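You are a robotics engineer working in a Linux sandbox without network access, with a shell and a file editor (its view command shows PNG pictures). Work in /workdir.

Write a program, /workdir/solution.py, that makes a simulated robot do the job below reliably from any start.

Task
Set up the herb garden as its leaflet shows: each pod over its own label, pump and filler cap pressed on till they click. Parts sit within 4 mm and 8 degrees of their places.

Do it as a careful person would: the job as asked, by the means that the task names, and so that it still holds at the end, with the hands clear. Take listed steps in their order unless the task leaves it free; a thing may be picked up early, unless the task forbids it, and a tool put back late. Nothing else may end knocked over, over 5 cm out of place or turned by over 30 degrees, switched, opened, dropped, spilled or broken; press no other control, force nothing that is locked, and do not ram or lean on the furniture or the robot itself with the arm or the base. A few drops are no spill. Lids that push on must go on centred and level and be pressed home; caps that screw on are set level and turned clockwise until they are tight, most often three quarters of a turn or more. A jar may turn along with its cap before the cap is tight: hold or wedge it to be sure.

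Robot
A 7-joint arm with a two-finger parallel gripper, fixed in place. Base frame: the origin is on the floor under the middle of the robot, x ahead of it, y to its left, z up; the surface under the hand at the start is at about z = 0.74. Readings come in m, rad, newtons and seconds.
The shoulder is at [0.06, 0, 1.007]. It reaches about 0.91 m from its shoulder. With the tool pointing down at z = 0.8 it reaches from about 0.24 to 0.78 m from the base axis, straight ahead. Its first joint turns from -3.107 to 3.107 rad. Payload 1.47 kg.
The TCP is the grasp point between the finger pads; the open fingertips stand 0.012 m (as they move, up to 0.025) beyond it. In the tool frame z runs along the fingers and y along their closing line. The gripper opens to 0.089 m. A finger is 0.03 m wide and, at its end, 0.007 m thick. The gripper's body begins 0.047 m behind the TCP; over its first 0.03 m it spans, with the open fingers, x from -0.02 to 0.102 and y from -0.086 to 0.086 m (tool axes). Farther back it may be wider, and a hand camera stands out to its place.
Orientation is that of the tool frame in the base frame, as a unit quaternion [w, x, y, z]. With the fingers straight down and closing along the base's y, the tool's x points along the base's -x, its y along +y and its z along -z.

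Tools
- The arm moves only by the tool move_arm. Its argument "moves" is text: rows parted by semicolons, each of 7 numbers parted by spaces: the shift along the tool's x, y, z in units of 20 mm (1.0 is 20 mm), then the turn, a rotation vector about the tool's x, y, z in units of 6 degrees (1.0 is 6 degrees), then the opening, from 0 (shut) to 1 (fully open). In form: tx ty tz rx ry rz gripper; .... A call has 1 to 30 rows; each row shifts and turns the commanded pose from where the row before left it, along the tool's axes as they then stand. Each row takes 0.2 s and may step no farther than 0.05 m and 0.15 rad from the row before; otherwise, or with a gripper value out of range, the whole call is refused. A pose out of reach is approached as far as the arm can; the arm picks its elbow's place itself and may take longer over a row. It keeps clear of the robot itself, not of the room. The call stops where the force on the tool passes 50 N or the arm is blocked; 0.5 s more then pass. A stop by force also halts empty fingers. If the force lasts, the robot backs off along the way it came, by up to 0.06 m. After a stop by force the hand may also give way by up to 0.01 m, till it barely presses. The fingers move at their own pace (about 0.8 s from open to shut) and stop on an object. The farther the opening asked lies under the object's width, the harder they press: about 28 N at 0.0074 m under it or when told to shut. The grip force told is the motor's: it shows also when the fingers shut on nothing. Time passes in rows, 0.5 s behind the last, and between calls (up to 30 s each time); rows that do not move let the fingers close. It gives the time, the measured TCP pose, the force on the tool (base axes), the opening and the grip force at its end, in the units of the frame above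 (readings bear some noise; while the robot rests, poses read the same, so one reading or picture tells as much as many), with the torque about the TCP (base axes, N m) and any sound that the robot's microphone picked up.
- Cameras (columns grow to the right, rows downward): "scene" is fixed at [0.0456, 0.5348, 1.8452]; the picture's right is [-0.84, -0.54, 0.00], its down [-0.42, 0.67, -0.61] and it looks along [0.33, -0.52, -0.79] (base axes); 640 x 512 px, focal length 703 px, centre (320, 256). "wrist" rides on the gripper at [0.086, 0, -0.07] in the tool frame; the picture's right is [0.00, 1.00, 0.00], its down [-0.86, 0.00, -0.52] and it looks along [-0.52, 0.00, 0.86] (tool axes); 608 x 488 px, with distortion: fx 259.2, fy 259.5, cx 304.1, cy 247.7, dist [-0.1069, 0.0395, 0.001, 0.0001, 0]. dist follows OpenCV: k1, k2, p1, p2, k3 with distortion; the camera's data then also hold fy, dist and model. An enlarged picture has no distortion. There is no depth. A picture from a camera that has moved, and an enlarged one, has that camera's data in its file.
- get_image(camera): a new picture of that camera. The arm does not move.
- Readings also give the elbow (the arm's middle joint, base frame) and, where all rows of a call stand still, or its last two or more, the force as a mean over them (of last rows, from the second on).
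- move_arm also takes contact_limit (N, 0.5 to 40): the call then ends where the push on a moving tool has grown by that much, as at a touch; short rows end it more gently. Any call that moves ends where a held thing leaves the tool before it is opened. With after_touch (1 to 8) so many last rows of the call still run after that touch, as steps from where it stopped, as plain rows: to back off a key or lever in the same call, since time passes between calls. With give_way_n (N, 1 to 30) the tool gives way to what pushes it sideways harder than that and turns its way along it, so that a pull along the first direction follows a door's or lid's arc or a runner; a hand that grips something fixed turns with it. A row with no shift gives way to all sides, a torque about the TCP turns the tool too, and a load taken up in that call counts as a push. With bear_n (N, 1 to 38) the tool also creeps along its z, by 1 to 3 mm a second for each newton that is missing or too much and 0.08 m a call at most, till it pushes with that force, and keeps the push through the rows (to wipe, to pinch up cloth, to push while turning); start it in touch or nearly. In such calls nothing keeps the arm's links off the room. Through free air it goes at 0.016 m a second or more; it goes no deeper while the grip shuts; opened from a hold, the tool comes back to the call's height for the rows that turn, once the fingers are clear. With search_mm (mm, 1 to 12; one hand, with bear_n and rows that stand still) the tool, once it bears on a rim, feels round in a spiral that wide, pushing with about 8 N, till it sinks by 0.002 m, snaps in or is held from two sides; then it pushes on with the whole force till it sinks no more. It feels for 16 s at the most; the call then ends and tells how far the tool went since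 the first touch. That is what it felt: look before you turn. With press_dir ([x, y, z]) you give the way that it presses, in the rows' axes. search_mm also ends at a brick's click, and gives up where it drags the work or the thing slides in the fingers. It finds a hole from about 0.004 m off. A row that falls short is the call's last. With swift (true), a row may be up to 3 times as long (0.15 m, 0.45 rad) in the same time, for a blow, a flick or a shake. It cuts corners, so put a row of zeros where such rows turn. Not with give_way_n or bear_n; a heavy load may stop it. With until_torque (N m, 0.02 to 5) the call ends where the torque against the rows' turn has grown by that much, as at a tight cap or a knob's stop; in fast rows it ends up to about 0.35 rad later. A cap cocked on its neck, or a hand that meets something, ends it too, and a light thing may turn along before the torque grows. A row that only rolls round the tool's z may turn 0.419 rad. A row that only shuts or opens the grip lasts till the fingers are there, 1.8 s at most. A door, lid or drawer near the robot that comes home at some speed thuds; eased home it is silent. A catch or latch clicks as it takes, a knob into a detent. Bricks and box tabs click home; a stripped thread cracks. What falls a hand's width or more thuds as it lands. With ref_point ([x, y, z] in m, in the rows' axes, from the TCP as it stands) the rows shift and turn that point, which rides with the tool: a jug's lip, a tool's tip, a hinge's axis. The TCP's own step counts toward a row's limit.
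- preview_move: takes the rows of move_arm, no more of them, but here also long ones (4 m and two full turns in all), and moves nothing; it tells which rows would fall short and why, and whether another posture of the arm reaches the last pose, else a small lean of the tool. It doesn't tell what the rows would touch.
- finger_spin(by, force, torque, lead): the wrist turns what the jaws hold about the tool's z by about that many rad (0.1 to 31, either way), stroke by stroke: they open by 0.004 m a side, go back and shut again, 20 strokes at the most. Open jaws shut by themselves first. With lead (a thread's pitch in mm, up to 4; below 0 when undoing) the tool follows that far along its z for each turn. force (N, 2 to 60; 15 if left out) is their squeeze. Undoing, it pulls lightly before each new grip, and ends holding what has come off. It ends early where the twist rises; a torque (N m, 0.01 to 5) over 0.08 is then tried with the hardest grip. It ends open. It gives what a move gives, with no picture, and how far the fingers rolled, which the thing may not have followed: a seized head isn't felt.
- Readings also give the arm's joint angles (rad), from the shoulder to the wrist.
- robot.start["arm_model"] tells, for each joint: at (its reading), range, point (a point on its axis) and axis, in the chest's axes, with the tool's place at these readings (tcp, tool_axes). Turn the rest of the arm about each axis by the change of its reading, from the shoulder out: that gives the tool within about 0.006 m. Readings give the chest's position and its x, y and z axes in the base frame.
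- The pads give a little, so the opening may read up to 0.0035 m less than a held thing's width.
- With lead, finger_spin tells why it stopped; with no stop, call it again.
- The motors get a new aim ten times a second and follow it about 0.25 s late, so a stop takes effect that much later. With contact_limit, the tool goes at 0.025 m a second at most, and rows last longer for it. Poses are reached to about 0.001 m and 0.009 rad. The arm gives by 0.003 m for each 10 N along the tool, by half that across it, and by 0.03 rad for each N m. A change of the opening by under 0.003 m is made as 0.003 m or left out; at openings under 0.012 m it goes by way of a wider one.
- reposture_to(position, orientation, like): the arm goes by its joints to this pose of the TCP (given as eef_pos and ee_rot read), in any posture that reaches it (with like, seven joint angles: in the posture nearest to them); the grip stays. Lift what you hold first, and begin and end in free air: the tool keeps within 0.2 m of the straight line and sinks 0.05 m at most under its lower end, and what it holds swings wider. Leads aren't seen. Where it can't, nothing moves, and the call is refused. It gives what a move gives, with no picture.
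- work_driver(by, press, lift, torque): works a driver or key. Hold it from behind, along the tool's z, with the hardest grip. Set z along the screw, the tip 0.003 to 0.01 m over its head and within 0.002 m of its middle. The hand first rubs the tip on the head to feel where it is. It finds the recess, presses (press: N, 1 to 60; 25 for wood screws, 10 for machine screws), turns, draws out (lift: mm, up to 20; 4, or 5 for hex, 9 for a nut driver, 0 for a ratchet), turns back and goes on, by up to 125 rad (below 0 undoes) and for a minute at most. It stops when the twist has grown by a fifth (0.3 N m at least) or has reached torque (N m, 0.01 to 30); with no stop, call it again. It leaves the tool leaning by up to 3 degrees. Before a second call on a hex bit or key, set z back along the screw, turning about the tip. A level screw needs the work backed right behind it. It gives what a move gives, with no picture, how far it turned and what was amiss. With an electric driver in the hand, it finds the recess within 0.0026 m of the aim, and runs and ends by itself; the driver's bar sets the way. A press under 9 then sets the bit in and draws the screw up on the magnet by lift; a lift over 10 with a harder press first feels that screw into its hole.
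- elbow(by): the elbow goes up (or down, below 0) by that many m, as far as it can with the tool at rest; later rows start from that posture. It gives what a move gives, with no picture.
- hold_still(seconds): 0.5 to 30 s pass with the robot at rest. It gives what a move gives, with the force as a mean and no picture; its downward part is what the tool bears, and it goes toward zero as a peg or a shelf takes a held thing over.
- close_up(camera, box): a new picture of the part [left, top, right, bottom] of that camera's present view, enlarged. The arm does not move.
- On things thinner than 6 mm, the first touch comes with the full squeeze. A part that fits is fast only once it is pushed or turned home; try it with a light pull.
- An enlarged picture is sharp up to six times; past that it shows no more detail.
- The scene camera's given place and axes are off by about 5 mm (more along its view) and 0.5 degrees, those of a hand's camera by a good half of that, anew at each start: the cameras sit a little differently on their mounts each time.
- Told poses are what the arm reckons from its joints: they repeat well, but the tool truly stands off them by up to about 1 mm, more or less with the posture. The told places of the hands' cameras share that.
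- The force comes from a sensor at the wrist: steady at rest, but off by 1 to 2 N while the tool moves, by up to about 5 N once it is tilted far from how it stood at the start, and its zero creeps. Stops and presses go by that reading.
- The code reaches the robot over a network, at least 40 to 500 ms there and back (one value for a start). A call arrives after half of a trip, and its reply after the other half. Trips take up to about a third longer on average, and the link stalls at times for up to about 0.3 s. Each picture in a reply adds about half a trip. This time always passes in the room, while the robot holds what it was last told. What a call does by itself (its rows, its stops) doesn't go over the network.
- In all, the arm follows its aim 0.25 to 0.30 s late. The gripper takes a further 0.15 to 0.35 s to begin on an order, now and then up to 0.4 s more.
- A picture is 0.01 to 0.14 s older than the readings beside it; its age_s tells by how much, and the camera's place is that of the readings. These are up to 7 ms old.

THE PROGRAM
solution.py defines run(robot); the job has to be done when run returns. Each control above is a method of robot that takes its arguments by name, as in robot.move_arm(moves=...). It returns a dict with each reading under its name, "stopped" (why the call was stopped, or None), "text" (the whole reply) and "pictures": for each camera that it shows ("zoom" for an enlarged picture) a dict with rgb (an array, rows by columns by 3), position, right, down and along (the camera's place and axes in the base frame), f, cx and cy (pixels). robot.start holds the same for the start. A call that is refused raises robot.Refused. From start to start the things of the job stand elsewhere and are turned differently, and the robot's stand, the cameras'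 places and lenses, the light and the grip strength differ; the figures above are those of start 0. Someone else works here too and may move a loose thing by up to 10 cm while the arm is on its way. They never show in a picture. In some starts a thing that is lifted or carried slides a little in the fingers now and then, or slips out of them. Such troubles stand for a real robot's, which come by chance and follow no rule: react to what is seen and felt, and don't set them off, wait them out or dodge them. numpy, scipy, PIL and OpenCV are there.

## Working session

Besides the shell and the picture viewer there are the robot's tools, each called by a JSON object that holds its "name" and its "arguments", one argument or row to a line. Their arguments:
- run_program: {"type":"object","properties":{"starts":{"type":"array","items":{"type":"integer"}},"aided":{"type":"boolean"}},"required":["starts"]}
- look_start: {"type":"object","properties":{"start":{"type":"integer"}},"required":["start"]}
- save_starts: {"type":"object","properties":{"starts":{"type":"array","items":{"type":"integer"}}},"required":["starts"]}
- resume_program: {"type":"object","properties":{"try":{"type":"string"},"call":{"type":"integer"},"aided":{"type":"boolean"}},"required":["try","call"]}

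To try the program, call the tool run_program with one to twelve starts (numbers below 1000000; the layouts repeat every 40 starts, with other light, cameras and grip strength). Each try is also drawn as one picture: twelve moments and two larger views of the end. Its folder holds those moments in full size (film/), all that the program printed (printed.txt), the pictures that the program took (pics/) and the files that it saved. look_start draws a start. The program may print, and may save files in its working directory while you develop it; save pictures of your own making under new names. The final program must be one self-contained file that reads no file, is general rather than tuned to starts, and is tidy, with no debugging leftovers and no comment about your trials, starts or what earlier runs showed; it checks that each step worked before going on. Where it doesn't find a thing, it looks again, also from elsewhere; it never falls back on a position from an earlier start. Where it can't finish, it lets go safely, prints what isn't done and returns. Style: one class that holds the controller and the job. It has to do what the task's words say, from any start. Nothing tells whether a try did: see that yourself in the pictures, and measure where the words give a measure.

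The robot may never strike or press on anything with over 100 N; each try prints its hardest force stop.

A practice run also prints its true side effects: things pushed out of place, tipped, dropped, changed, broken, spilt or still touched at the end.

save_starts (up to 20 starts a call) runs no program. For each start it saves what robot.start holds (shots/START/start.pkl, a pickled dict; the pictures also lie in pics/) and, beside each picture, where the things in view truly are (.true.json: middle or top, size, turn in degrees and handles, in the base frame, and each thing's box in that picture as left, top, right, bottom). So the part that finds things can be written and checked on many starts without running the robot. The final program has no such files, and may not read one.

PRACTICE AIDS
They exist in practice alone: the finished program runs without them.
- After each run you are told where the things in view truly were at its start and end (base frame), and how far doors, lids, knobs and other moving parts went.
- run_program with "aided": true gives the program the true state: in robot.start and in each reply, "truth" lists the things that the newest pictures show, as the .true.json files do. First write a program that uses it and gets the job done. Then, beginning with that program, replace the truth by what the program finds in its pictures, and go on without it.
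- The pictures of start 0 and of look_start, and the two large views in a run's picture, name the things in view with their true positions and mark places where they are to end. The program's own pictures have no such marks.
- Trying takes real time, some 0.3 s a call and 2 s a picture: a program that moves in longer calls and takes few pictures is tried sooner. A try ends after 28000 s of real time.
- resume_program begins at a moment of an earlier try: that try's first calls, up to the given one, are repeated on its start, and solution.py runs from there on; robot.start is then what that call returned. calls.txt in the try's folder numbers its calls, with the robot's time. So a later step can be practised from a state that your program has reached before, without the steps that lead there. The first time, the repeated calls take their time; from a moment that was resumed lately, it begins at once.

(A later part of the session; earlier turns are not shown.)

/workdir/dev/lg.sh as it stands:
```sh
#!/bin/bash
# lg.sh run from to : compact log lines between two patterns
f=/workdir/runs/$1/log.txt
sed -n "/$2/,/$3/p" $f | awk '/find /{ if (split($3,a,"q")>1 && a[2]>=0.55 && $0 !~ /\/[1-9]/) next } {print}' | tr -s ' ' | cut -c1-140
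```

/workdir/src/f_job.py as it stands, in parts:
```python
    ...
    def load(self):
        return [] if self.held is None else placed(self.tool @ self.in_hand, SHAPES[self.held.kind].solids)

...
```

{"name": "run_program", "arguments": {
  "starts": [0,42,7,9,50,11,14,16,17,18,19,6],
  "aided": true
}}

```text
start 0: the program ran to its end; ended at 898 s after 386 calls; force stops 0; side effects: none; picture: runs/024_start0/film.png
truly, at the start (base frame, m): level float middle [0.334, -0.463, 0.787], turned -95.0 degrees; planter deck middle [0.283, -0.22, 0.761], turned -90.0 degrees; grow basket middle [0.282, 0.079, 0.773], turned 87.0 degrees; basil pod middle [0.688, 0.063, 0.767], turned -116.0 degrees; sprouting dome middle [0.339, -0.006, 0.764], turned 19.0 degrees; grow basket middle [0.407, 0.129, 0.773], turned -1.0 degrees; sage pod middle [0.507, 0.112, 0.775], turned 5.0 degrees; sprouting dome middle [0.599, -0.152, 0.761], turned -101.0 degrees; grow basket middle [0.46, 0.032, 0.773], turned 168.0 degrees; dill pod middle [0.425, -0.032, 0.775], turned 153.0 degrees; sprouting dome middle [0.603, 0.051, 0.761], turned 62.0 degrees; lamp post middle [0.358, -0.42, 0.843], turned -90.0 degrees; grow lamp middle [0.476, -0.5, 0.762], turned -87.0 degrees; water pump middle [0.268, -0.42, 0.766], turned -90.0 degrees; filler cap middle [0.294, -0.564, 0.756], turned 55.0 degrees; garden kit board middle [0.398, -0.22, 0.756], turned -90.0 degrees
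truly, at the end (base frame, m): level float middle [0.484, -0.336, 0.795], turned -5.0 degrees; planter deck middle [0.458, -0.22, 0.813], turned -90.0 degrees; grow basket middle [0.458, -0.195, 0.793], turned -33.0 degrees; basil pod middle [0.458, -0.125, 0.799], turned -30.0 degrees; sprouting dome middle [0.458, -0.195, 0.825], turned -54.0 degrees; grow basket middle [0.458, -0.265, 0.793], turned -46.0 degrees; sage pod middle [0.457, -0.195, 0.799], turned 16.0 degrees; sprouting dome middle [0.458, -0.125, 0.825], turned -175.0 degrees; grow basket middle [0.458, -0.125, 0.793], turned -133.0 degrees; dill pod middle [0.459, -0.265, 0.799], turned 3.0 degrees; sprouting dome middle [0.458, -0.264, 0.825], turned 157.0 degrees; lamp post middle [0.529, -0.22, 0.865], turned -180.0 degrees; grow lamp middle [0.489, -0.22, 0.951], turned -90.0 degrees; filler cap middle [0.439, -0.332, 0.814], turned 175.0 degrees; planter tank middle [0.476, -0.22, 0.778], turned -90.0 degrees; garden kit board middle [0.398, -0.22, 0.756], turned -90.0 degrees
The herb garden is set up.

start 42: the program ran to its end; ended at 1149 s after 433 calls; force stops 0; side effects: none; picture: runs/024_start42/film.png
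truly, at the start (base frame, m): level float middle [0.649, -0.431, 0.787], turned 141.0 degrees; planter deck middle [0.443, -0.028, 0.761], turned -76.0 degrees; grow basket middle [0.367, 0.261, 0.773], turned -57.0 degrees; basil pod middle [0.732, 0.167, 0.775], turned 76.0 degrees; sprouting dome middle [0.577, 0.179, 0.764], turned -55.0 degrees; grow basket middle [0.453, 0.264, 0.773], turned -114.0 degrees; sage pod middle [0.729, 0.043, 0.775], turned 90.0 degrees; sprouting dome middle [0.503, 0.165, 0.764], turned -90.0 degrees; grow basket middle [0.55, 0.256, 0.773], turned 12.0 degrees; dill pod middle [0.768, 0.225, 0.767], turned -172.0 degrees; sprouting dome middle [0.666, 0.14, 0.764], turned -132.0 degrees; lamp post middle [0.508, -0.27, 0.843], turned -90.0 degrees; grow lamp middle [0.618, -0.339, 0.762], turned 0.0 degrees; water pump middle [0.388, -0.28, 0.766], turned 51.0 degrees; filler cap middle [0.412, -0.446, 0.754], turned -69.0 degrees; garden kit board middle [0.548, -0.07, 0.756], turned -90.0 degrees
truly, at the end (base frame, m): level float middle [0.634, -0.187, 0.795], turned -56.0 degrees; planter deck middle [0.609, -0.071, 0.813], turned -90.0 degrees; grow basket middle [0.609, -0.116, 0.793], turned -12.0 degrees; basil pod middle [0.608, 0.024, 0.799], turned 137.0 degrees; sprouting dome middle [0.609, -0.045, 0.825], turned 168.0 degrees; grow basket middle [0.609, -0.045, 0.793], turned 66.0 degrees; sage pod middle [0.609, -0.045, 0.799], turned -119.0 degrees; sprouting dome middle [0.609, -0.116, 0.825], turned 150.0 degrees; grow basket middle [0.608, 0.024, 0.793], turned -45.0 degrees; dill pod middle [0.609, -0.117, 0.799], turned -79.0 degrees; sprouting dome middle [0.608, 0.024, 0.825], turned -71.0 degrees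; lamp post middle [0.679, -0.07, 0.865], turned -180.0 degrees; grow lamp middle [0.639, -0.07, 0.951], turned -90.0 degrees; filler cap middle [0.589, -0.183, 0.814], turned -119.0 degrees; planter tank middle [0.626, -0.07, 0.778], turned -90.0 degrees; garden kit board middle [0.548, -0.07, 0.756], turned -90.0 degrees
Looking again: the deck has moved.
The herb garden is set up.

start 7: the program ran to its end; ended at 2298 s after 773 calls; force stops 0; side effects: none; picture: runs/024_start7/film.png
truly, at the start (base frame, m): level float middle [0.332, -0.369, 0.787], turned 26.0 degrees; planter deck middle [0.333, -0.07, 0.761], turned -90.0 degrees; grow basket middle [0.274, 0.251, 0.773], turned -5.0 degrees; basil pod middle [0.679, 0.299, 0.754], turned 97.0 degrees; sprouting dome middle [0.321, 0.123, 0.764], turned -27.0 degrees; grow basket middle [0.387, 0.27, 0.773], turned -176.0 degrees; sage pod middle [0.69, 0.218, 0.754], turned -116.0 degrees; sprouting dome middle [0.455, 0.129, 0.764], turned -50.0 degrees; grow basket middle [0.488, 0.25, 0.773], turned -90.0 degrees; dill pod middle [0.627, 0.183, 0.775], turned -179.0 degrees; sprouting dome middle [0.566, 0.202, 0.764], turned 102.0 degrees; lamp post middle [0.408, -0.27, 0.843], turned -90.0 degrees; grow lamp middle [0.489, -0.376, 0.762], turned -171.0 degrees; water pump middle [0.637, -0.166, 0.766], turned -66.0 degrees; filler cap middle [0.271, -0.372, 0.756], turned -92.0 degrees; planter tank middle [0.525, -0.07, 0.778], turned -90.0 degrees
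truly, at the end (base frame, m): planter deck middle [0.509, -0.071, 0.813], turned -90.0 degrees; basil pod middle [0.389, 0.25, 0.762], turned 96.0 degrees; sprouting dome middle [0.321, 0.123, 0.764], turned -27.0 degrees; grow basket middle [0.509, -0.046, 0.793], turned 168.0 degrees; sprouting dome middle [0.455, 0.129, 0.764], turned -50.0 degrees; grow basket middle [0.509, 0.025, 0.793], turned -60.0 degrees; sprouting dome middle [0.566, 0.202, 0.764], turned 102.0 degrees; lamp post middle [0.408, -0.27, 0.843], turned -90.0 degrees; grow lamp middle [0.489, -0.376, 0.762], turned -171.0 degrees; filler cap middle [0.271, -0.372, 0.756], turned -92.0 degrees; clothespin middle [0.583, 0.36, 0.749], turned 2.0 degrees; folded yellow t-shirt middle [0.404, 0.44, 0.771], turned -89.0 degrees; folded yellow t-shirt middle [0.403, 0.432, 0.75], turned -91.0 degrees; peg tin middle [0.588, 0.46, 0.746], turned -90.0 degrees; planter tank middle [0.526, -0.07, 0.778], turned -90.0 degrees; garden kit board middle [0.448, -0.07, 0.756], turned -90.0 degrees
Looking again: the arm did not get there (out of reach).
Looking again: the arm did not get there (out of reach).
Looking again: the arm did not get there (out of reach).
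Looking again: the arm did not get there (out of reach).
Looking again: the arm did not get there (out of reach).
Looking again: the arm did not get there (out of reach).
Looking again: the arm did not get there (out of reach).
Looking again: the arm did not get there (out of reach).
Looking again: the arm did not get there (out of reach).
Looking again: the arm did not get there (out of reach).
Looking again: the arm did not get there (out of reach).
Looking again: the arm did not get there (out of reach).
Looking again: the arm did not get there (out of reach).
Looking again: the arm did not get there (out of reach).
Looking again: the arm did not get there (out of reach).
Stopped: the arm did not get there (out of reach). Not in place: post, lamp, cap, basil, sage, dill, dome, dome, dome.

start 9: the program ran to its end; ended at 1181 s after 447 calls; force stops 0; side effects: none; picture: runs/024_start9/film.png
truly, at the start (base frame, m): level float middle [0.367, -0.363, 0.787], turned -64.0 degrees; planter deck middle [0.383, -0.12, 0.761], turned -90.0 degrees; grow basket middle [0.351, 0.13, 0.773], turned -141.0 degrees; basil pod middle [0.703, 0.017, 0.767], turned -137.0 degrees; sprouting dome middle [0.582, 0.114, 0.764], turned 172.0 degrees; grow basket middle [0.441, 0.212, 0.773], turned -118.0 degrees; sage pod middle [0.713, -0.166, 0.759], turned -96.0 degrees; sprouting dome middle [0.451, 0.101, 0.764], turned 77.0 degrees; grow basket middle [0.538, 0.2, 0.773], turned -90.0 degrees; dill pod middle [0.6, 0.186, 0.775], turned 8.0 degrees; sprouting dome middle [0.673, 0.08, 0.764], turned -167.0 degrees; lamp post middle [0.458, -0.32, 0.843], turned -90.0 degrees; grow lamp middle [0.526, -0.413, 0.762], turned 173.0 degrees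; water pump middle [0.368, -0.32, 0.766], turned -90.0 degrees; filler cap middle [0.337, -0.502, 0.753], turned 44.0 degrees; planter tank middle [0.575, -0.12, 0.778], turned -90.0 degrees
truly, at the end (base frame, m): level float middle [0.585, -0.236, 0.795], turned -124.0 degrees; planter deck middle [0.558, -0.121, 0.813], turned -90.0 degrees; grow basket middle [0.559, -0.095, 0.793], turned 40.0 degrees; basil pod middle [0.559, -0.026, 0.799], turned -133.0 degrees; sprouting dome middle [0.559, -0.025, 0.825], turned -158.0 degrees; grow basket middle [0.559, -0.165, 0.793], turned -13.0 degrees; sage pod middle [0.559, -0.094, 0.799], turned -59.0 degrees; sprouting dome middle [0.558, -0.165, 0.825], turned -118.0 degrees; grow basket middle [0.559, -0.026, 0.793], turned -136.0 degrees; dill pod middle [0.558, -0.166, 0.799], turned -84.0 degrees; sprouting dome middle [0.559, -0.095, 0.825], turned -1.0 degrees; lamp post middle [0.629, -0.12, 0.865], turned 90.0 degrees; grow lamp middle [0.589, -0.12, 0.951], turned -90.0 degrees; filler cap middle [0.538, -0.233, 0.814], turned -17.0 degrees; planter tank middle [0.576, -0.12, 0.778], turned -90.0 degrees; garden kit board middle [0.498, -0.12, 0.756], turned -90.0 degrees
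The herb garden is set up.

start 50: the program ran to its end; ended at 1062 s after 475 calls; force stops 0; side effects: none; picture: runs/024_start50/film.png
truly, at the start (base frame, m): level float middle [0.331, -0.583, 0.787], turned 141.0 degrees; planter deck middle [0.383, -0.27, 0.761], turned -90.0 degrees; grow basket middle [0.355, 0.069, 0.773], turned 45.0 degrees; basil pod middle [0.707, -0.088, 0.767], turned 25.0 degrees; sprouting dome middle [0.385, -0.056, 0.764], turned -18.0 degrees; grow basket middle [0.453, 0.05, 0.773], turned -90.0 degrees; sage pod middle [0.712, -0.226, 0.767], turned 9.0 degrees; sprouting dome middle [0.463, -0.085, 0.764], turned 6.0 degrees; grow basket middle [0.548, -0.064, 0.773], turned 67.0 degrees; dill pod middle [0.551, 0.08, 0.775], turned -162.0 degrees; sprouting dome middle [0.696, -0.005, 0.762], turned 122.0 degrees; lamp post middle [0.458, -0.47, 0.843], turned -90.0 degrees; grow lamp middle [0.614, -0.534, 0.762], turned 176.0 degrees; water pump middle [0.313, -0.477, 0.766], turned 135.0 degrees; filler cap middle [0.398, -0.539, 0.756], turned -107.0 degrees; folded yellow t-shirt middle [0.454, 0.24, 0.771], turned -89.0 degrees
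truly, at the end (base frame, m): level float middle [0.584, -0.386, 0.795], turned 5.0 degrees; planter deck middle [0.558, -0.271, 0.813], turned -90.0 degrees; grow basket middle [0.559, -0.315, 0.793], turned -75.0 degrees; basil pod middle [0.559, -0.177, 0.799], turned 99.0 degrees; sprouting dome middle [0.559, -0.246, 0.825], turned -107.0 degrees; grow basket middle [0.559, -0.246, 0.793], turned -75.0 degrees; sage pod middle [0.559, -0.247, 0.799], turned 180.0 degrees; sprouting dome middle [0.558, -0.175, 0.825], turned -144.0 degrees; grow basket middle [0.558, -0.176, 0.793], turned 172.0 degrees; dill pod middle [0.56, -0.315, 0.799], turned -61.0 degrees; sprouting dome middle [0.558, -0.314, 0.825], turned 34.0 degrees; lamp post middle [0.629, -0.27, 0.865], turned -180.0 degrees; grow lamp middle [0.589, -0.27, 0.951], turned -90.0 degrees; filler cap middle [0.538, -0.383, 0.814], turned -167.0 degrees; planter tank middle [0.576, -0.27, 0.778], turned -90.0 degrees; garden kit board middle [0.498, -0.27, 0.756], turned -90.0 degrees
Looking again: the arm did not get there (stopped in row 8: the held thing left the tool; the commanded pose is now the measured one).
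The herb garden is set up.

start 11: the program ran to its end; ended at 1100 s after 408 calls; force stops 0; side effects: none; picture: runs/024_start11/film.png
truly, at the start (base frame, m): level float middle [0.48, -0.539, 0.787], turned 64.0 degrees; planter deck middle [0.448, -0.279, 0.761], turned 100.0 degrees; grow basket middle [0.392, 0.039, 0.773], turned 98.0 degrees; basil pod middle [0.772, -0.144, 0.754], turned -90.0 degrees; sprouting dome middle [0.406, -0.061, 0.764], turned 93.0 degrees; grow basket middle [0.503, 0.05, 0.773], turned -90.0 degrees; sage pod middle [0.678, -0.064, 0.775], turned -90.0 degrees; sprouting dome middle [0.523, -0.064, 0.764], turned -143.0 degrees; grow basket middle [0.61, 0.024, 0.773], turned 51.0 degrees; dill pod middle [0.724, 0.076, 0.775], turned 77.0 degrees; sprouting dome middle [0.751, -0.023, 0.761], turned 167.0 degrees; lamp post middle [0.508, -0.47, 0.843], turned -90.0 degrees; grow lamp middle [0.662, -0.547, 0.762], turned -42.0 degrees; water pump middle [0.359, -0.468, 0.766], turned -179.0 degrees; filler cap middle [0.368, -0.571, 0.756], turned -22.0 degrees
truly, at the end (base frame, m): level float middle [0.634, -0.387, 0.795], turned 64.0 degrees; planter deck middle [0.609, -0.27, 0.813], turned -90.0 degrees; grow basket middle [0.609, -0.315, 0.793], turned -161.0 degrees; basil pod middle [0.609, -0.175, 0.799], turned -59.0 degrees; sprouting dome middle [0.608, -0.315, 0.825], turned 78.0 degrees; grow basket middle [0.609, -0.245, 0.793], turned -120.0 degrees; sage pod middle [0.609, -0.246, 0.799], turned -60.0 degrees; sprouting dome middle [0.609, -0.174, 0.825], turned 18.0 degrees; grow basket middle [0.609, -0.175, 0.793], turned 66.0 degrees; dill pod middle [0.609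, -0.314, 0.799], turned -163.0 degrees; sprouting dome middle [0.609, -0.245, 0.825], turned -119.0 degrees; lamp post middle [0.679, -0.27, 0.865], turned -90.0 degrees; grow lamp middle [0.639, -0.27, 0.95], turned -90.0 degrees; filler cap middle [0.589, -0.382, 0.814], turned 40.0 degrees; planter tank middle [0.626, -0.27, 0.778], turned -90.0 degrees; garden kit board middle [0.548, -0.27, 0.756], turned -90.0 degrees
The herb garden is set up.

start 14: the program ran to its end; ended at 1151 s after 466 calls; force stops 0; side effects: none; picture: runs/024_start14/film.png
truly, at the start (base frame, m): level float middle [0.376, -0.33, 0.787], turned -108.0 degrees; planter deck middle [0.403, -0.039, 0.761], turned 75.0 degrees; grow basket middle [0.368, 0.25, 0.773], turned -90.0 degrees; basil pod middle [0.682, 0.011, 0.775], turned -11.0 degrees; sprouting dome middle [0.368, 0.165, 0.764], turned -90.0 degrees; grow basket middle [0.462, 0.215, 0.773], turned -156.0 degrees; sage pod middle [0.549, 0.195, 0.775], turned -96.0 degrees; sprouting dome middle [0.654, 0.202, 0.764], turned -172.0 degrees; grow basket middle [0.562, 0.272, 0.773], turned 158.0 degrees; dill pod middle [0.641, 0.264, 0.775], turned 58.0 degrees; sprouting dome middle [0.541, 0.139, 0.764], turned -4.0 degrees; lamp post middle [0.458, -0.27, 0.843], turned -90.0 degrees; grow lamp middle [0.6, -0.373, 0.762], turned -9.0 degrees; water pump middle [0.683, -0.265, 0.766], turned 43.0 degrees; filler cap middle [0.44, -0.438, 0.756], turned 45.0 degrees; garden kit board middle [0.498, -0.07, 0.756], turned -90.0 degrees
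truly, at the end (base frame, m): level float middle [0.584, -0.186, 0.795], turned 133.0 degrees; planter deck middle [0.558, -0.07, 0.813], turned -90.0 degrees; grow basket middle [0.559, -0.115, 0.793], turned -74.0 degrees; basil pod middle [0.557, 0.025, 0.799], turned 44.0 degrees; sprouting dome middle [0.559, -0.116, 0.825], turned -14.0 degrees; grow basket middle [0.558, 0.024, 0.793], turned 129.0 degrees; sage pod middle [0.558, -0.047, 0.799], turned -127.0 degrees; sprouting dome middle [0.559, -0.046, 0.825], turned 22.0 degrees; grow basket middle [0.559, -0.046, 0.793], turned -15.0 degrees; dill pod middle [0.559, -0.116, 0.799], turned 42.0 degrees; sprouting dome middle [0.557, 0.024, 0.825], turned 41.0 degrees; lamp post middle [0.629, -0.07, 0.865], turned -180.0 degrees; grow lamp middle [0.589, -0.07, 0.951], turned -90.0 degrees; filler cap middle [0.539, -0.183, 0.814], turned -45.0 degrees; planter tank middle [0.576, -0.07, 0.778], turned -90.0 degrees; garden kit board middle [0.498, -0.07, 0.756], turned -90.0 degrees
Looking again: the basket did not come up.
The herb garden is set up.

start 16: the program ran to its end; ended at 1229 s after 508 calls; force stops 0; side effects: none; picture: runs/024_start16/film.png
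truly, at the start (base frame, m): level float middle [0.322, -0.488, 0.787], turned 66.0 degrees; planter deck middle [0.333, -0.12, 0.761], turned -90.0 degrees; grow basket middle [0.328, 0.228, 0.773], turned 0.0 degrees; basil pod middle [0.537, 0.214, 0.775], turned -168.0 degrees; sprouting dome middle [0.318, 0.115, 0.764], turned -90.0 degrees; grow basket middle [0.403, 0.2, 0.773], turned -90.0 degrees; sage pod middle [0.499, 0.067, 0.775], turned -163.0 degrees; sprouting dome middle [0.403, 0.115, 0.764], turned -90.0 degrees; grow basket middle [0.49, 0.149, 0.773], turned 159.0 degrees; dill pod middle [0.631, 0.121, 0.775], turned 21.0 degrees; sprouting dome middle [0.648, 0.241, 0.76], turned -31.0 degrees; lamp post middle [0.408, -0.32, 0.843], turned -90.0 degrees; grow lamp middle [0.518, -0.389, 0.762], turned 0.0 degrees; water pump middle [0.291, -0.305, 0.766], turned 28.0 degrees; filler cap middle [0.415, -0.495, 0.754], turned -89.0 degrees; egg cup middle [0.553, -0.59, 0.762], turned -90.0 degrees
truly, at the end (base frame, m): level float middle [0.534, -0.236, 0.795], turned -142.0 degrees; planter deck middle [0.508, -0.12, 0.813], turned -90.0 degrees; grow basket middle [0.508, -0.165, 0.793], turned -62.0 degrees; basil pod middle [0.508, -0.026, 0.799], turned 136.0 degrees; sprouting dome middle [0.508, -0.096, 0.825], turned 134.0 degrees; grow basket middle [0.508, -0.096, 0.793], turned -46.0 degrees; sage pod middle [0.508, -0.095, 0.799], turned -177.0 degrees; sprouting dome middle [0.51, -0.026, 0.825], turned -30.0 degrees; grow basket middle [0.509, -0.026, 0.793], turned -127.0 degrees; dill pod middle [0.508, -0.165, 0.799], turned -80.0 degrees; sprouting dome middle [0.507, -0.165, 0.825], turned 28.0 degrees; lamp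 post middle [0.579, -0.12, 0.865], turned 90.0 degrees; grow lamp middle [0.539, -0.12, 0.95], turned -90.0 degrees; filler cap middle [0.488, -0.232, 0.814], turned -135.0 degrees; planter tank middle [0.526, -0.12, 0.778], turned -90.0 degrees; garden kit board middle [0.448, -0.12, 0.756], turned -90.0 degrees
Looking again: the deck cannot be put in with this grip.
The herb garden is set up.

start 17: the program ran to its end; ended at 882 s after 388 calls; force stops 0; side effects: none; picture: runs/024_start17/film.png
truly, at the start (base frame, m): level float middle [0.398, -0.602, 0.779], turned 149.0 degrees; planter deck middle [0.383, -0.22, 0.761], turned -90.0 degrees; grow basket middle [0.326, 0.108, 0.773], turned -88.0 degrees; basil pod middle [0.683, -0.191, 0.775], turned -171.0 degrees; sprouting dome middle [0.337, 0.031, 0.764], turned 105.0 degrees; grow basket middle [0.454, 0.09, 0.773], turned 39.0 degrees; sage pod middle [0.557, 0.015, 0.775], turned 161.0 degrees; sprouting dome middle [0.653, -0.023, 0.764], turned 76.0 degrees; grow basket middle [0.538, 0.1, 0.773], turned -90.0 degrees; dill pod middle [0.482, -0.029, 0.775], turned -121.0 degrees; sprouting dome middle [0.715, 0.114, 0.756], turned 19.0 degrees; lamp post middle [0.458, -0.42, 0.843], turned -90.0 degrees; grow lamp middle [0.617, -0.535, 0.762], turned 10.0 degrees; water pump middle [0.42, -0.402, 0.766], turned 1.0 degrees; filler cap middle [0.331, -0.589, 0.756], turned -95.0 degrees; planter tank middle [0.575, -0.22, 0.778], turned -90.0 degrees
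truly, at the end (base frame, m): level float middle [0.584, -0.336, 0.795], turned -91.0 degrees; planter deck middle [0.558, -0.221, 0.813], turned -90.0 degrees; grow basket middle [0.559, -0.265, 0.793], turned 106.0 degrees; basil pod middle [0.56, -0.125, 0.799], turned -172.0 degrees; sprouting dome middle [0.559, -0.196, 0.825], turned 135.0 degrees; grow basket middle [0.559, -0.196, 0.793], turned 173.0 degrees; sage pod middle [0.558, -0.196, 0.799], turned 150.0 degrees; sprouting dome middle [0.559, -0.126, 0.825], turned 59.0 degrees; grow basket middle [0.559, -0.126, 0.793], turned -30.0 degrees; dill pod middle [0.559, -0.265, 0.799], turned 148.0 degrees; sprouting dome middle [0.558, -0.265, 0.825], turned -58.0 degrees; lamp post middle [0.629, -0.22, 0.865], turned 90.0 degrees; grow lamp middle [0.589, -0.22, 0.951], turned -90.0 degrees; filler cap middle [0.538, -0.333, 0.814], turned -140.0 degrees; planter tank middle [0.576, -0.22, 0.778], turned -90.0 degrees; garden kit board middle [0.498, -0.22, 0.756], turned -90.0 degrees
The herb garden is set up.

start 18: the program ran to its end; ended at 1940 s after 852 calls; force stops 0; side effects: none; picture: runs/024_start18/film.png
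truly, at the start (base frame, m): level float middle [0.479, -0.397, 0.787], turned 108.0 degrees; planter deck middle [0.433, -0.12, 0.761], turned -90.0 degrees; grow basket middle [0.428, 0.196, 0.773], turned 56.0 degrees; basil pod middle [0.73, -0.077, 0.775], turned -8.0 degrees; sprouting dome middle [0.377, 0.093, 0.764], turned -105.0 degrees; grow basket middle [0.627, 0.1, 0.773], turned 66.0 degrees; sage pod middle [0.472, 0.114, 0.775], turned 17.0 degrees; sprouting dome middle [0.579, 0.185, 0.764], turned -129.0 degrees; grow basket middle [0.656, 0.215, 0.773], turned 174.0 degrees; dill pod middle [0.783, 0.174, 0.767], turned 145.0 degrees; sprouting dome middle [0.548, 0.085, 0.764], turned -4.0 degrees; lamp post middle [0.508, -0.32, 0.843], turned -90.0 degrees; grow lamp middle [0.658, -0.372, 0.762], turned 162.0 degrees; water pump middle [0.521, -0.031, 0.766], turned 82.0 degrees; filler cap middle [0.608, -0.497, 0.754], turned -73.0 degrees; folded yellow t-shirt middle [0.504, 0.39, 0.771], turned -89.0 degrees
truly, at the end (base frame, m): level float middle [0.634, -0.236, 0.795], turned 19.0 degrees; planter deck middle [0.609, -0.12, 0.813], turned -90.0 degrees; grow basket middle [0.609, -0.166, 0.793], turned 66.0 degrees; basil pod middle [0.609, -0.026, 0.799], turned -10.0 degrees; sprouting dome middle [0.609, -0.166, 0.825], turned -164.0 degrees; grow basket middle [0.61, -0.025, 0.793], turned -85.0 degrees; sage pod middle [0.609, -0.094, 0.799], turned 2.0 degrees; sprouting dome middle [0.609, -0.094, 0.825], turned -158.0 degrees; grow basket middle [0.609, -0.094, 0.793], turned -8.0 degrees; dill pod middle [0.609, -0.165, 0.799], turned 45.0 degrees; sprouting dome middle [0.61, -0.026, 0.825], turned -138.0 degrees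; lamp post middle [0.686, -0.078, 0.804], turned -2.0 degrees; grow lamp middle [0.658, -0.372, 0.762], turned 162.0 degrees; filler cap middle [0.589, -0.232, 0.814], turned -150.0 degrees; clothespin middle [0.683, 0.31, 0.749], turned 2.0 degrees; folded yellow t-shirt middle [0.505, 0.391, 0.771], turned -87.0 degrees
Looking again: the post has moved.
Looking again: the fingers missed the post.
Looking again: the hand met something by the post.
Looking again: the hand met something by the post.
Looking again: the hand met something by the post.
Looking again: the hand met something by the post.
Looking again: the hand met something by the post.
Looking again: the arm did not get there (out of reach).
Looking again: the arm did not get there (out of reach).
Looking again: the hand met something by the post.
Looking again: the hand met something by the post.
Looking again: the hand met something by the post.
Looking again: the post has moved.
Looking again: the hand met something by the post.
Stopped: the hand met something by the post. Not in place: post, lamp.

start 19: the program ran to its end; ended at 935 s after 411 calls; force stops 0; side effects: none; picture: runs/024_start19/film.png
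truly, at the start (base frame, m): level float middle [0.561, -0.574, 0.787], turned 157.0 degrees; planter deck middle [0.433, -0.22, 0.761], turned -90.0 degrees; grow basket middle [0.418, 0.1, 0.773], turned -90.0 degrees; basil pod middle [0.708, 0.031, 0.775], turned 12.0 degrees; sprouting dome middle [0.397, -0.01, 0.764], turned -126.0 degrees; grow basket middle [0.503, 0.1, 0.773], turned -90.0 degrees; sage pod middle [0.515, -0.192, 0.775], turned 166.0 degrees; sprouting dome middle [0.503, 0.015, 0.764], turned -90.0 degrees; grow basket middle [0.588, 0.1, 0.773], turned -90.0 degrees; dill pod middle [0.643, 0.024, 0.775], turned -79.0 degrees; sprouting dome middle [0.678, 0.096, 0.764], turned 3.0 degrees; lamp post middle [0.508, -0.42, 0.843], turned -90.0 degrees; grow lamp middle [0.618, -0.489, 0.762], turned 0.0 degrees; water pump middle [0.419, -0.439, 0.766], turned 72.0 degrees; filler cap middle [0.464, -0.567, 0.756], turned -129.0 degrees; folded yellow t-shirt middle [0.504, 0.29, 0.771], turned -89.0 degrees
truly, at the end (base frame, m): level float middle [0.633, -0.336, 0.795], turned -172.0 degrees; planter deck middle [0.607, -0.22, 0.813], turned -90.0 degrees; grow basket middle [0.606, -0.265, 0.793], turned -120.0 degrees; basil pod middle [0.607, -0.125, 0.799], turned 16.0 degrees; sprouting dome middle [0.606, -0.195, 0.825], turned 22.0 degrees; grow basket middle [0.606, -0.195, 0.793], turned -75.0 degrees; sage pod middle [0.606, -0.195, 0.799], turned 166.0 degrees; sprouting dome middle [0.607, -0.124, 0.825], turned -47.0 degrees; grow basket middle [0.607, -0.124, 0.793], turned -105.0 degrees; dill pod middle [0.606, -0.265, 0.799], turned -14.0 degrees; sprouting dome middle [0.606, -0.265, 0.825], turned -13.0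 degrees; lamp post middle [0.679, -0.221, 0.865], turned 180.0 degrees; grow lamp middle [0.639, -0.221, 0.951], turned -90.0 degrees; filler cap middle [0.587, -0.332, 0.814], turned -12.0 degrees; planter tank middle [0.626, -0.22, 0.778], turned -90.0 degrees; garden kit board middle [0.548, -0.22, 0.756], turned -90.0 degrees
The herb garden is set up.

start 6: the program ran to its end; ended at 1399 s after 602 calls; force stops 0; side effects: none; picture: runs/024_start6/film.png
truly, at the start (base frame, m): level float middle [0.465, -0.554, 0.787], turned -131.0 degrees; planter deck middle [0.383, -0.22, 0.761], turned -90.0 degrees; grow basket middle [0.377, 0.11, 0.773], turned -68.0 degrees; basil pod middle [0.469, 0.081, 0.775], turned 98.0 degrees; sprouting dome middle [0.321, 0.025, 0.764], turned 169.0 degrees; grow basket middle [0.63, 0.136, 0.773], turned -101.0 degrees; sage pod middle [0.665, 0.067, 0.775], turned -111.0 degrees; sprouting dome middle [0.699, -0.082, 0.761], turned 169.0 degrees; grow basket middle [0.538, 0.1, 0.773], turned -90.0 degrees; dill pod middle [0.675, -0.194, 0.775], turned 180.0 degrees; sprouting dome middle [0.493, -0.012, 0.764], turned 115.0 degrees; lamp post middle [0.458, -0.42, 0.843], turned -90.0 degrees; grow lamp middle [0.609, -0.528, 0.762], turned -4.0 degrees; water pump middle [0.521, -0.409, 0.766], turned 59.0 degrees; filler cap middle [0.412, -0.455, 0.756], turned -46.0 degrees; folded yellow t-shirt middle [0.454, 0.29, 0.771], turned -89.0 degrees
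truly, at the end (base frame, m): level float middle [0.584, -0.336, 0.795], turned -70.0 degrees; planter deck middle [0.558, -0.221, 0.813], turned -90.0 degrees; grow basket middle [0.56, -0.267, 0.793], turned 90.0 degrees; basil pod middle [0.56, -0.127, 0.799], turned 111.0 degrees; sprouting dome middle [0.561, -0.267, 0.825], turned -150.0 degrees; grow basket middle [0.558, -0.196, 0.793], turned 3.0 degrees; sage pod middle [0.557, -0.196, 0.799], turned -142.0 degrees; sprouting dome middle [0.558, -0.197, 0.825], turned -173.0 degrees; grow basket middle [0.559, -0.126, 0.793], turned 179.0 degrees; dill pod middle [0.56, -0.268, 0.799], turned 5.0 degrees; sprouting dome middle [0.559, -0.127, 0.825], turned 129.0 degrees; lamp post middle [0.629, -0.22, 0.865], turned -180.0 degrees; grow lamp middle [0.589, -0.22, 0.951], turned -90.0 degrees; filler cap middle [0.538, -0.333, 0.814], turned 134.0 degrees; planter tank middle [0.576, -0.22, 0.778], turned -90.0 degrees; garden kit board middle [0.498, -0.22, 0.756], turned -90.0 degrees
Looking again: the arm did not get there (stopped in row 4: the held thing left the tool; the commanded pose is now the measured one).
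Looking again: the deck cannot be put in with this grip.
Looking again: the basket is not where it was.
Looking again: the arm did not get there (stopped in row 22: the held thing left the tool; the commanded pose is now the measured one).
The herb garden is set up.
```

```bash
cd /workdir; dev/lg.sh 024_start7 "== basil" "XXXX" | head -60
```

```text
== basil call 228 sim 527s real 779s cpu 75s
 inspect basil ['q0.69 s0.85'] e[ 0.5 -0.4 -0.3] t85.2/86 call 232
 plan 7.9 (2.47, 5)
 detour 7.7 (2.47, 5, 85)
 elbow [-0.32 0.68 0.72 1.99 0.64 0.16 -1.48] -> [ 0.2 0.19 0.02 1.34 0.54 1.16 -0.93] call 234
 took s 0.79 w 0.0288 17.9 call 239
 inspect basil ['q0.75 s0.91'] e[ 0.7 0.8 -0.7] t85.2/86 call 247
 plan 3.6 (0.59, 70)
 elbow [ 0.29 -0.2 0.67 2.81 -1.43 0.44 2.29] -> [ 1.11 -0.65 0.04 2.1 -0.62 1.4 1.17] call 249
 REACH call 251 ['take'] q [ 0.39 1.45 -0.25 0.35 0.69 2.52 -2.69] [0.459 0.247 0.842] row 22 (row 22: the arm is stretched; short by 0.011 
 REACH call 252 ['take'] q [ 0.38 1.45 -0.22 0.38 0.65 2.49 -2.7 ] [0.46 0.247 0.832] row 8 (row 8: the arm is stretched; short by 0.037 m a
 REACH call 253 ['take'] q [ 0.39 1.48 -0.24 0.35 0.67 2.49 -2.7 ] [0.459 0.247 0.824] row 6 (row 6: the arm is stretched; short by 0.03 m a
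 !!SETBACK the arm did not get there (out of reach) call 253
 elbow [ 0.31 -0.5 -1.04 2.18 -0.71 0.89 1.21] -> [-0.87 -0.2 -0.01 1.68 -0.07 1.22 0.74] call 259
 elbow [-0.22 -0.64 0.74 2.25 0.12 1.28 2.01] -> [ 0.77 -0.31 0. 1.66 -0.33 1.78 2.3 ] call 267
 leaflet [ 0.184 0.03 -0.008] -1.5 views 10
 find basil q0.78 e[ 1.3 0.6 -1.5] t85.7/86
 find sage q0.84 e[ 1.8 0.1 -0.5] t84.6/86
 elbow [-0.38 0.64 -0.64 0.93 0.27 1.62 -2.45] -> [-0.72 0.43 0. 0.72 -0.12 1.96 -2.33] call 282
 elbow [-0.26 -0.06 0.87 2.45 0.07 0.73 -1.02] -> [ 0.6 -0.12 0.01 1.43 -0. 1.83 -0.96] call 286
 inspect basil ['q0.74 s0.90'] e[ 1.1 0.5 -0. ] t85.1/86 call 288
 plan 3.4 (0.59, 70)
 REACH call 290 ['take'] q [ 0.26 1.5 0.51 0.36 0.06 2.43 -2.52] [0.46 0.248 0.822] row 5 (row 5: the arm is stretched; short by 0.028 m and
 REACH call 291 ['take'] q [ 0.27 1.52 0.52 0.32 0.06 2.45 -2.52] [0.459 0.247 0.82 ] row 6 (row 6: the arm is stretched; short by 0.027 m a
 REACH call 292 ['take'] q [ 0.26 1.53 0.57 0.3 0.01 2.46 -2.51] [0.459 0.247 0.821] row 6 (row 6: the arm is stretched; short by 0.027 m an
 !!SETBACK the arm did not get there (out of reach) call 292
 elbow [-0.28 -0.56 0.88 2.14 0.12 1.3 2.12] -> [ 0.82 -0.2 0.04 1.55 -0.31 1.8 2.39] call 306
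 elbow [ 0.41 0.09 -0.61 1.72 0.34 1.51 -1.81] -> [-0.19 0.28 -0.01 0.95 0.33 2.06 -1.62] call 313
 leaflet [ 0.184 0.03 -0.008] -1.5 views 10
 find basil q0.79 e[ 1.5 0.4 -1.1] t85.6/86
 find sage q0.79 e[ 1.7 -0.1 -0.2] t84.9/86
 inspect basil ['q0.74 s0.90'] e[ 1.2 0.2 -0.5] t85.0/86 call 323
 plan 3.5 (0.59, 70)
 REACH call 325 ['take'] q [ 0.22 1.56 0.9 0.32 -0.25 2.45 -2.44] [0.459 0.248 0.82 ] row 5 (row 5: the arm is stretched; short by 0.028 m a
 REACH call 326 ['take'] q [ 0.19 1.48 0.72 0.44 -0.09 2.4 -2.46] [0.461 0.247 0.826] row 8 (row 8: the arm is stretched; short by 0.03 m an
 REACH call 327 ['take'] q [ 0.19 1.45 0.64 0.51 -0.03 2.35 -2.48] [0.46 0.248 0.82 ] row 6 (row 6: the arm is stretched; short by 0.027 m a
 !!SETBACK the arm did not get there (out of reach) call 327
 elbow [ 0.04 1.27 0.65 0.88 -0.03 2.22 -2.5 ] -> [ 0.24 0.66 0.02 0.72 0.88 2.88 -2.18] call 330
 elbow [-0.12 -0.4 -0.62 2.27 -0.48 0.83 1.11] -> [-0.78 -0.28 -0.02 1.76 -0.1 1.24 0.8 ] call 335
 REACH call 338 ['sweep'] q [-0.74 -0.73 0.26 2.52 0. 0.97 1.09] [ 0.369 -0.178 1.05 ] row 3 (row 3: the arm would meet the robot's body; sh
 REACH call 339 ['sweep'] q [-0.74 -0.73 0.27 2.52 0. 0.98 1.09] [ 0.369 -0.177 1.051] row 3 (row 3: the arm would meet the robot's body; sh
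 REACH call 340 ['sweep'] q [-0.74 -0.73 0.27 2.52 0. 0.98 1.09] [ 0.369 -0.176 1.05 ] row 3 (row 3: the arm would meet the robot's body; sh
 REACH call 341 ['sweep'] q [-0.74 -0.74 0.27 2.52 0. 0.99 1.09] [ 0.369 -0.174 1.053] row 3 (row 3: the arm would meet the robot's body; sh
 REACH call 342 ['sweep'] q [-0.74 -0.73 0.27 2.52 0. 0.99 1.1 ] [ 0.37 -0.173 1.052] row 3 (row 3: the arm would meet the robot's body; sho
 REACH call 343 ['sweep'] q [-0.74 -0.74 0.27 2.52 0. 0.99 1.1 ] [ 0.37 -0.173 1.052] row 3 (row 3: the arm would meet the robot's body; sho
 REACH call 344 ['sweep'] q [-0.74 -0.74 0.27 2.51 0. 1. 1.1 ] [ 0.37 -0.173 1.056] row 3 (row 3: the arm would meet the robot's body; short
 REACH call 345 ['sweep'] q [-0.74 -0.74 0.27 2.51 0. 1. 1.1 ] [ 0.37 -0.173 1.056] row 3 (row 3: the arm would meet the robot's body; short
 REACH call 346 ['sweep'] q [-0.74 -0.74 0.27 2.51 0. 1. 1.1 ] [ 0.37 -0.173 1.056] row 3 (row 3: the arm would meet the robot's body; short
 leaflet [ 0.184 0.03 -0.008] -1.5 views 7
 find basil q0.72 e[ 1.5 0.4 -1.2] t85.6/86
 find sage q0.84 e[ 1.7 -0.1 -0.3] t85.1/86
 inspect basil ['q0.74 s0.90'] e[ 1.1 0.4 -0.3] t85.1/86 call 361
 plan 3.5 (0.59, 70)
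 REACH call 363 ['take'] q [ 0.2 1.55 0.92 0.36 -0.25 2.44 -2.41] [0.459 0.247 0.823] row 6 (row 6: the arm is stretched; short by 0.03 m an
 REACH call 364 ['take'] q [ 0.2 1.49 0.73 0.42 -0.09 2.42 -2.45] [0.46 0.247 0.833] row 7 (row 7: the arm is stretched; short by 0.008 m an
 REACH call 365 ['take'] q [ 0.23 1.52 0.72 0.35 -0.09 2.44 -2.46] [0.459 0.247 0.826] row 6 (row 6: the arm is stretched; short by 0.032 m 
 !!SETBACK the arm did not get there (out of reach) call 365
 elbow [ 0.03 1.28 0.69 0.88 -0.04 2.23 -2.48] -> [ 0.24 0.64 0.01 0.76 0.86 2.88 -2.22] call 368
 elbow [ 0.18 -0.21 0.68 1.99 -0.18 1.33 2.49] -> [ 0.68 -0.04 0.27 1.38 -0.3 1.83 2.47] call 381
 leaflet [ 0.182 0.03 -0.008] -1.5 views 10
```

```bash
cd /workdir; dev/lg.sh 024_start18 "== post" "XXXX" | grep -v leaflet | head -90
```

```text
== post call 367 sim 815s real 1273s cpu 133s
 inspect post ['q0.94 s0.94'] e[ 0.2 0.2 -0.1] t0.1/0 yaw0.1 call 371
 plan 0.0 (0.0, 0)
 took s 0.92 w 0.018 20.4 call 377
 grip s 0.55 e[ 0.5 0.1 -0. ] t0.5/0 yaw0.2 vs plan [ 0.7 0. -0.8] [0.4 0.6 0. ]
 owner s 0.88 e[-0.7 -0.3 -0.1] t0.1/0 yaw-0.1
 down to 0.3 F [0.4 0. 0.8]
 inspect post ['q0.78 s0.78'] e[-0.8 6.8 2.3] t3.5/0 yaw-0.3 call 392
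 owner s 0.92 e[-0.5 -0.1 -0.1] t0.1/0 yaw-0.0
 plan 0.0 (0.0, 4)
 took s 0.86 w 0.018 19.9 call 397
 grip s 0.49 e[ 7.1 0.5 -4.7] t0.8/3 yaw-0.0 vs plan [-0.1 0.1 -2.4] [-0.9 -0.2 0. ]
 owner s 0.92 e[-0.3 0.1 -0.1] t0.1/0 yaw0.0
 down to 42.4 F [0.4 0. 0.6]
 down to 42.3 F [0.2 0.1 0.9]
 grip s 0.51 e[25.1 2.2 -9.7] t13.5/4 yaw-0.5 vs plan [-1.1 0.4 -6. ] [-2.2 13.4 0. ]
 owner s 0.93 e[-0.4 0.4 -0.1] t0.1/0 yaw0.1
 down to -4.8 F [0.4 0.3 0. ]
 inspect post ['q0.49 s0.49'] e[ -4.2 -51. 65.3] t7.6/59 yaw5.3 call 420
 plan 0.0 (0.0, 8)
 !!SETBACK the post has moved call 422
 elbow [-0.25 0.55 0.66 1.25 0.07 1.42 -1.23] -> [ 0.16 0.39 -0. 0.84 0.43 1.93 -1.26] call 438
 find post q0.77 e[-96.6 696.1 -45.3] t76.4/59 yaw31.8
 inspect post ['q0.52 s0.52'] e[-96.5 697. -46.3] t72.9/59 yaw33.8 call 451
 plan inf False
 detour inf False
 detour 16.2 (np.float64(9.51), 50, 73)
 !!SETBACK the fingers missed the post call 458
 elbow [ 0.25 1.3 0.82 1.03 0.09 0.66 -1.39] -> [ 0.56 0.68 0.05 0.68 0.76 1.4 -1.13] call 462
 find post q0.73 e[-186.7 376.4 -45.3] t88.5/59 yaw-11.9
 inspect post ['q0.44 s0.44'] e[-186.4 376.5 -43.8] t87.9/59 yaw-12.8 call 488
 plan 4.1 (1.72, 31)
 approach stop [-0.7 0. 24.8] F [ 0.3 -0.5 0.7] call 491
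 !!SETBACK the hand met something by the post call 491
 find post q0.48 e[-187.2 376.6 -43.5] t87.9/59 yaw-14.1
 elbow [-0.15 0.3 0.79 1.91 -0.25 1.03 -0.82] -> [ 0.57 0.42 -0.01 0.72 0.01 2. -1.01] call 517
 inspect post ['q0.46 s0.46'] e[-186.6 376.4 -45.7] t88.6/59 yaw-20.7 call 519
 plan 6.0 (2.47, 4)
 detour 7.0 (2.47, 4, 0)
 approach stop [ 0.6 -0.3 25.5] F [ 0.4 -0.1 0.2] call 522
 !!SETBACK the hand met something by the post call 522
 elbow [ 0.12 -0.1 -0.78 2.03 -0.3 0.8 1.1 ] -> [-0.32 -0.02 -0.34 1.48 -0.16 1.29 0.96] call 527
 elbow [ 0.07 -0.06 0.61 1.88 -0.28 1.28 2.35] -> [ 0.54 0.08 0.19 1.25 -0.33 1.78 2.26] call 537
 find post q0.60 e[-189. 377.9 -51.4] t87.6/59 yaw-21.8
 inspect post ['q0.57 s0.57'] e[-189.2 378.6 -51.3] t91.7/59 yaw39.6 call 552
 plan 7.6 (2.47, 3)
 detour 8.6 (2.47, 3, 90)
 approach stop [-1. -0.8 34.5] F [ 0.3 -0.2 1. ] call 556
 !!SETBACK the hand met something by the post call 556
 elbow [ 0.23 0.17 0.63 1.64 -0.39 1.38 2.54] -> [ 0.83 0.34 0. 0.89 -0.3 1.89 2.33] call 569
 find post q0.55 e[-187.4 378.6 -48.2] t88.1/59 yaw-35.3
 inspect post ['q0.51 s0.51'] e[-189.6 378. -51.7] t89.2/59 yaw19.7 call 584
 plan 8.3 (1.72, 29)
 detour 9.3 (1.72, 29, 0)
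 approach stop [ 0.5 0.3 40. ] F [-0.5 -0.7 1.4] call 588
 !!SETBACK the hand met something by the post call 588
 elbow [-0.1 -0.21 0.62 2.02 -0.19 1.22 2.17] -> [ 0.54 -0.06 0.06 1.43 -0.3 1.71 2.15] call 602
 find post q0.59 e[-187.4 379.7 -48.9] t87.2/59 yaw-31.6
 inspect post ['q0.51 s0.51'] e[-191.1 380.6 -46.5] t81.0/59 yaw10.0 call 617
 plan 7.9 (2.47, 9)
 detour 8.4 (3.22, 39, 90)
 approach stop [ 0.4 0.1 19.7] F [ 0.4 -0.3 1. ] call 621
 !!SETBACK the hand met something by the post call 621
 elbow [-0.11 0.03 -0.65 1.94 -0.14 0.77 0.94] -> [-0.69 0.08 -0.04 1.36 -0.13 1.29 0.88] call 626
 elbow [-0.34 -0.37 0.67 2.14 -0.08 1.16 1.94] -> [ 0.43 -0.18 0.03 1.56 -0.31 1.67 2.02] call 634
 find post q0.52 e[-192.7 378.8 -48.2] t84.6/59 yaw-29.0
 inspect post ['q0.42 s0.42'] e[-190.9 378.8 -50.7] t85.6/59 yaw-14.5 call 651
 plan 9.4 (1.34, 44)
 detour 10.4 (2.47, 20, 90)
 REACH call 653 ['take'] q [0.21 1.27 0.18 0.45 0.36 2. 0.29] [0.586 0.265 0.856] row 6 (row 6: the arm is stretched; short by 0.009 m and 0
 REACH call 654 ['take'] q [0.22 1.36 0.19 0.34 0.35 2.02 0.3 ] [0.59 0.265 0.839] row 5 (row 5: the arm is stretched; short by 0.005 m and 
 REACH call 655 ['take'] q [0.2 1.33 0.27 0.44 0.27 1.96 0.3 ] [0.588 0.266 0.827] row 5 (row 5: the arm is stretched; short by 0.022 m and 
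 !!SETBACK the arm did not get there (out of reach) call 655
 elbow [-0.09 -0.08 0.75 1.89 -0.26 1.26 2.34] -> [ 0.69 0.07 0.03 1.26 -0.31 1.76 2.25] call 669
 find post q0.50 e[-191.2 375.7 -42.7] t83.4/59 yaw-23.7
 inspect post ['q0.45 s0.45'] e[-191.7 375.4 -41.8] t83.7/59 yaw-27.9 call 684
 plan 8.4 (1.34, 40)
 detour 9.4 (1.34, 40, 0)
 REACH call 685 ['take'] q [ 0.22 1.26 0.31 0.44 0.17 2. -2.73] [0.584 0.268 0.863] row 13 (row 13: the arm is stretched; short by 0.007 m a
 REACH call 686 ['take'] q [ 0.23 1.31 0.32 0.38 0.16 2. -2.74] [0.586 0.268 0.848] row 5 (row 5: the arm is stretched; short by 0.004 m and
 REACH call 687 ['take'] q [ 0.21 1.34 0.44 0.38 0.05 1.99 -2.72] [0.587 0.268 0.839] row 5 (row 5: the arm is stretched; short by 0.02 m an
 !!SETBACK the arm did not get there (out of reach) call 687
 elbow [ 0.11 0.19 0.78 1.64 -0.43 1.4 2.57] -> [ 0.82 0.34 0.01 0.89 -0.3 1.89 2.34] call 701
 find post q0.51 e[-191.1 375.3 -41.6] t86.2/59 yaw-9.9
 inspect post ['q0.52 s0.52'] e[-191. 374.9 -42.8] t88.7/59 yaw-1.6 call 716
 plan 8.6 (2.47, 24)
 detour 9.5 (2.47, 24, 90)
 approach stop [-0.2 -0.1 18.7] F [0.7 0.1 0.6] call 719
 !!SETBACK the hand met something by the post call 719
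 elbow [-0.15 -0.22 0.67 2.02 -0.18 1.21 2.17] -> [ 0.52 -0.06 0.08 1.42 -0.31 1.71 2.15] call 732
```

```bash
cd /workdir; grep -h "REACH" runs/02[4]*/log.txt runs/01[78]*/log.txt | grep -v "stretched" | tr -s ' ' | awk '{k=$6 $7 $8 $9; if(!(k in s)){s[k]=1; print}}' | cut -c1-200 | head -30; for d in runs/024_*; do echo $d $(grep -c REACH $d/log.txt) $(grep -c elbow $d/log.txt) $(grep -o "views [0-9]*" $d/log.txt | tr '\n' ' ' | cut -c1-60); done; python - <<'E'
import pickle
D=pickle.load(open('/workdir/runs/024_start7/meta.pkl','rb'))
print(D['start']['arm_model']['range'])
E
```

```text
 REACH call 338 ['sweep'] q [-0.74 -0.73 0.26 2.52 0. 0.97 1.09] [ 0.369 -0.178 1.05 ] row 3 (row 3: the arm would meet the robot's body; short by 0.033 m and 0.0 rad)
 REACH call 339 ['sweep'] q [-0.74 -0.73 0.27 2.52 0. 0.98 1.09] [ 0.369 -0.177 1.051] row 3 (row 3: the arm would meet the robot's body; short by 0.033 m and 0.0 rad)
 REACH call 341 ['sweep'] q [-0.74 -0.74 0.27 2.52 0. 0.99 1.09] [ 0.369 -0.174 1.053] row 3 (row 3: the arm would meet the robot's body; short by 0.037 m and 0.017 rad)
 REACH call 344 ['sweep'] q [-0.74 -0.74 0.27 2.51 0. 1. 1.1 ] [ 0.37 -0.173 1.056] row 3 (row 3: the arm would meet the robot's body; short by 0.04 m and 0.017 rad)
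 REACH call 487 ['sweep'] q [-0.75 -0.72 0.26 2.52 0. 0.98 1.09] [ 0.369 -0.179 1.051] row 3 (row 3: the arm would meet the robot's body; short by 0.033 m and 0.0 rad)
 REACH call 488 ['sweep'] q [-0.75 -0.73 0.27 2.52 0. 0.98 1.09] [ 0.369 -0.177 1.051] row 3 (row 3: the arm would meet the robot's body; short by 0.033 m and 0.0 rad)
runs/024_start0 0 6 views 10
runs/024_start11 0 6 views 10
runs/024_start14 0 7 views 10 views 10
runs/024_start16 0 12 views 10 views 10
runs/024_start17 0 6 views 10
runs/024_start18 6 20 views 10 views 10 views 10 views 10 views 10 views 10 views
runs/024_start19 0 10 views 10
runs/024_start42 0 9 views 10 views 10
runs/024_start50 0 9 views 10 views 10
runs/024_start6 0 18 views 10 views 10 views 10 views 10 views 10
runs/024_start7 63 50 views 10 views 10 views 10 views 7 views 10 views 10 views 1
runs/024_start9 0 9 views 10
[[-3.05433, 3.05433], [-2.02458, 2.05949], [-3.05433, 3.05433], [-0.05236, 3.15905], [-3.05433, 3.05433], [-1.65806, 3.10669], [-3.05433, 3.05433]]
```

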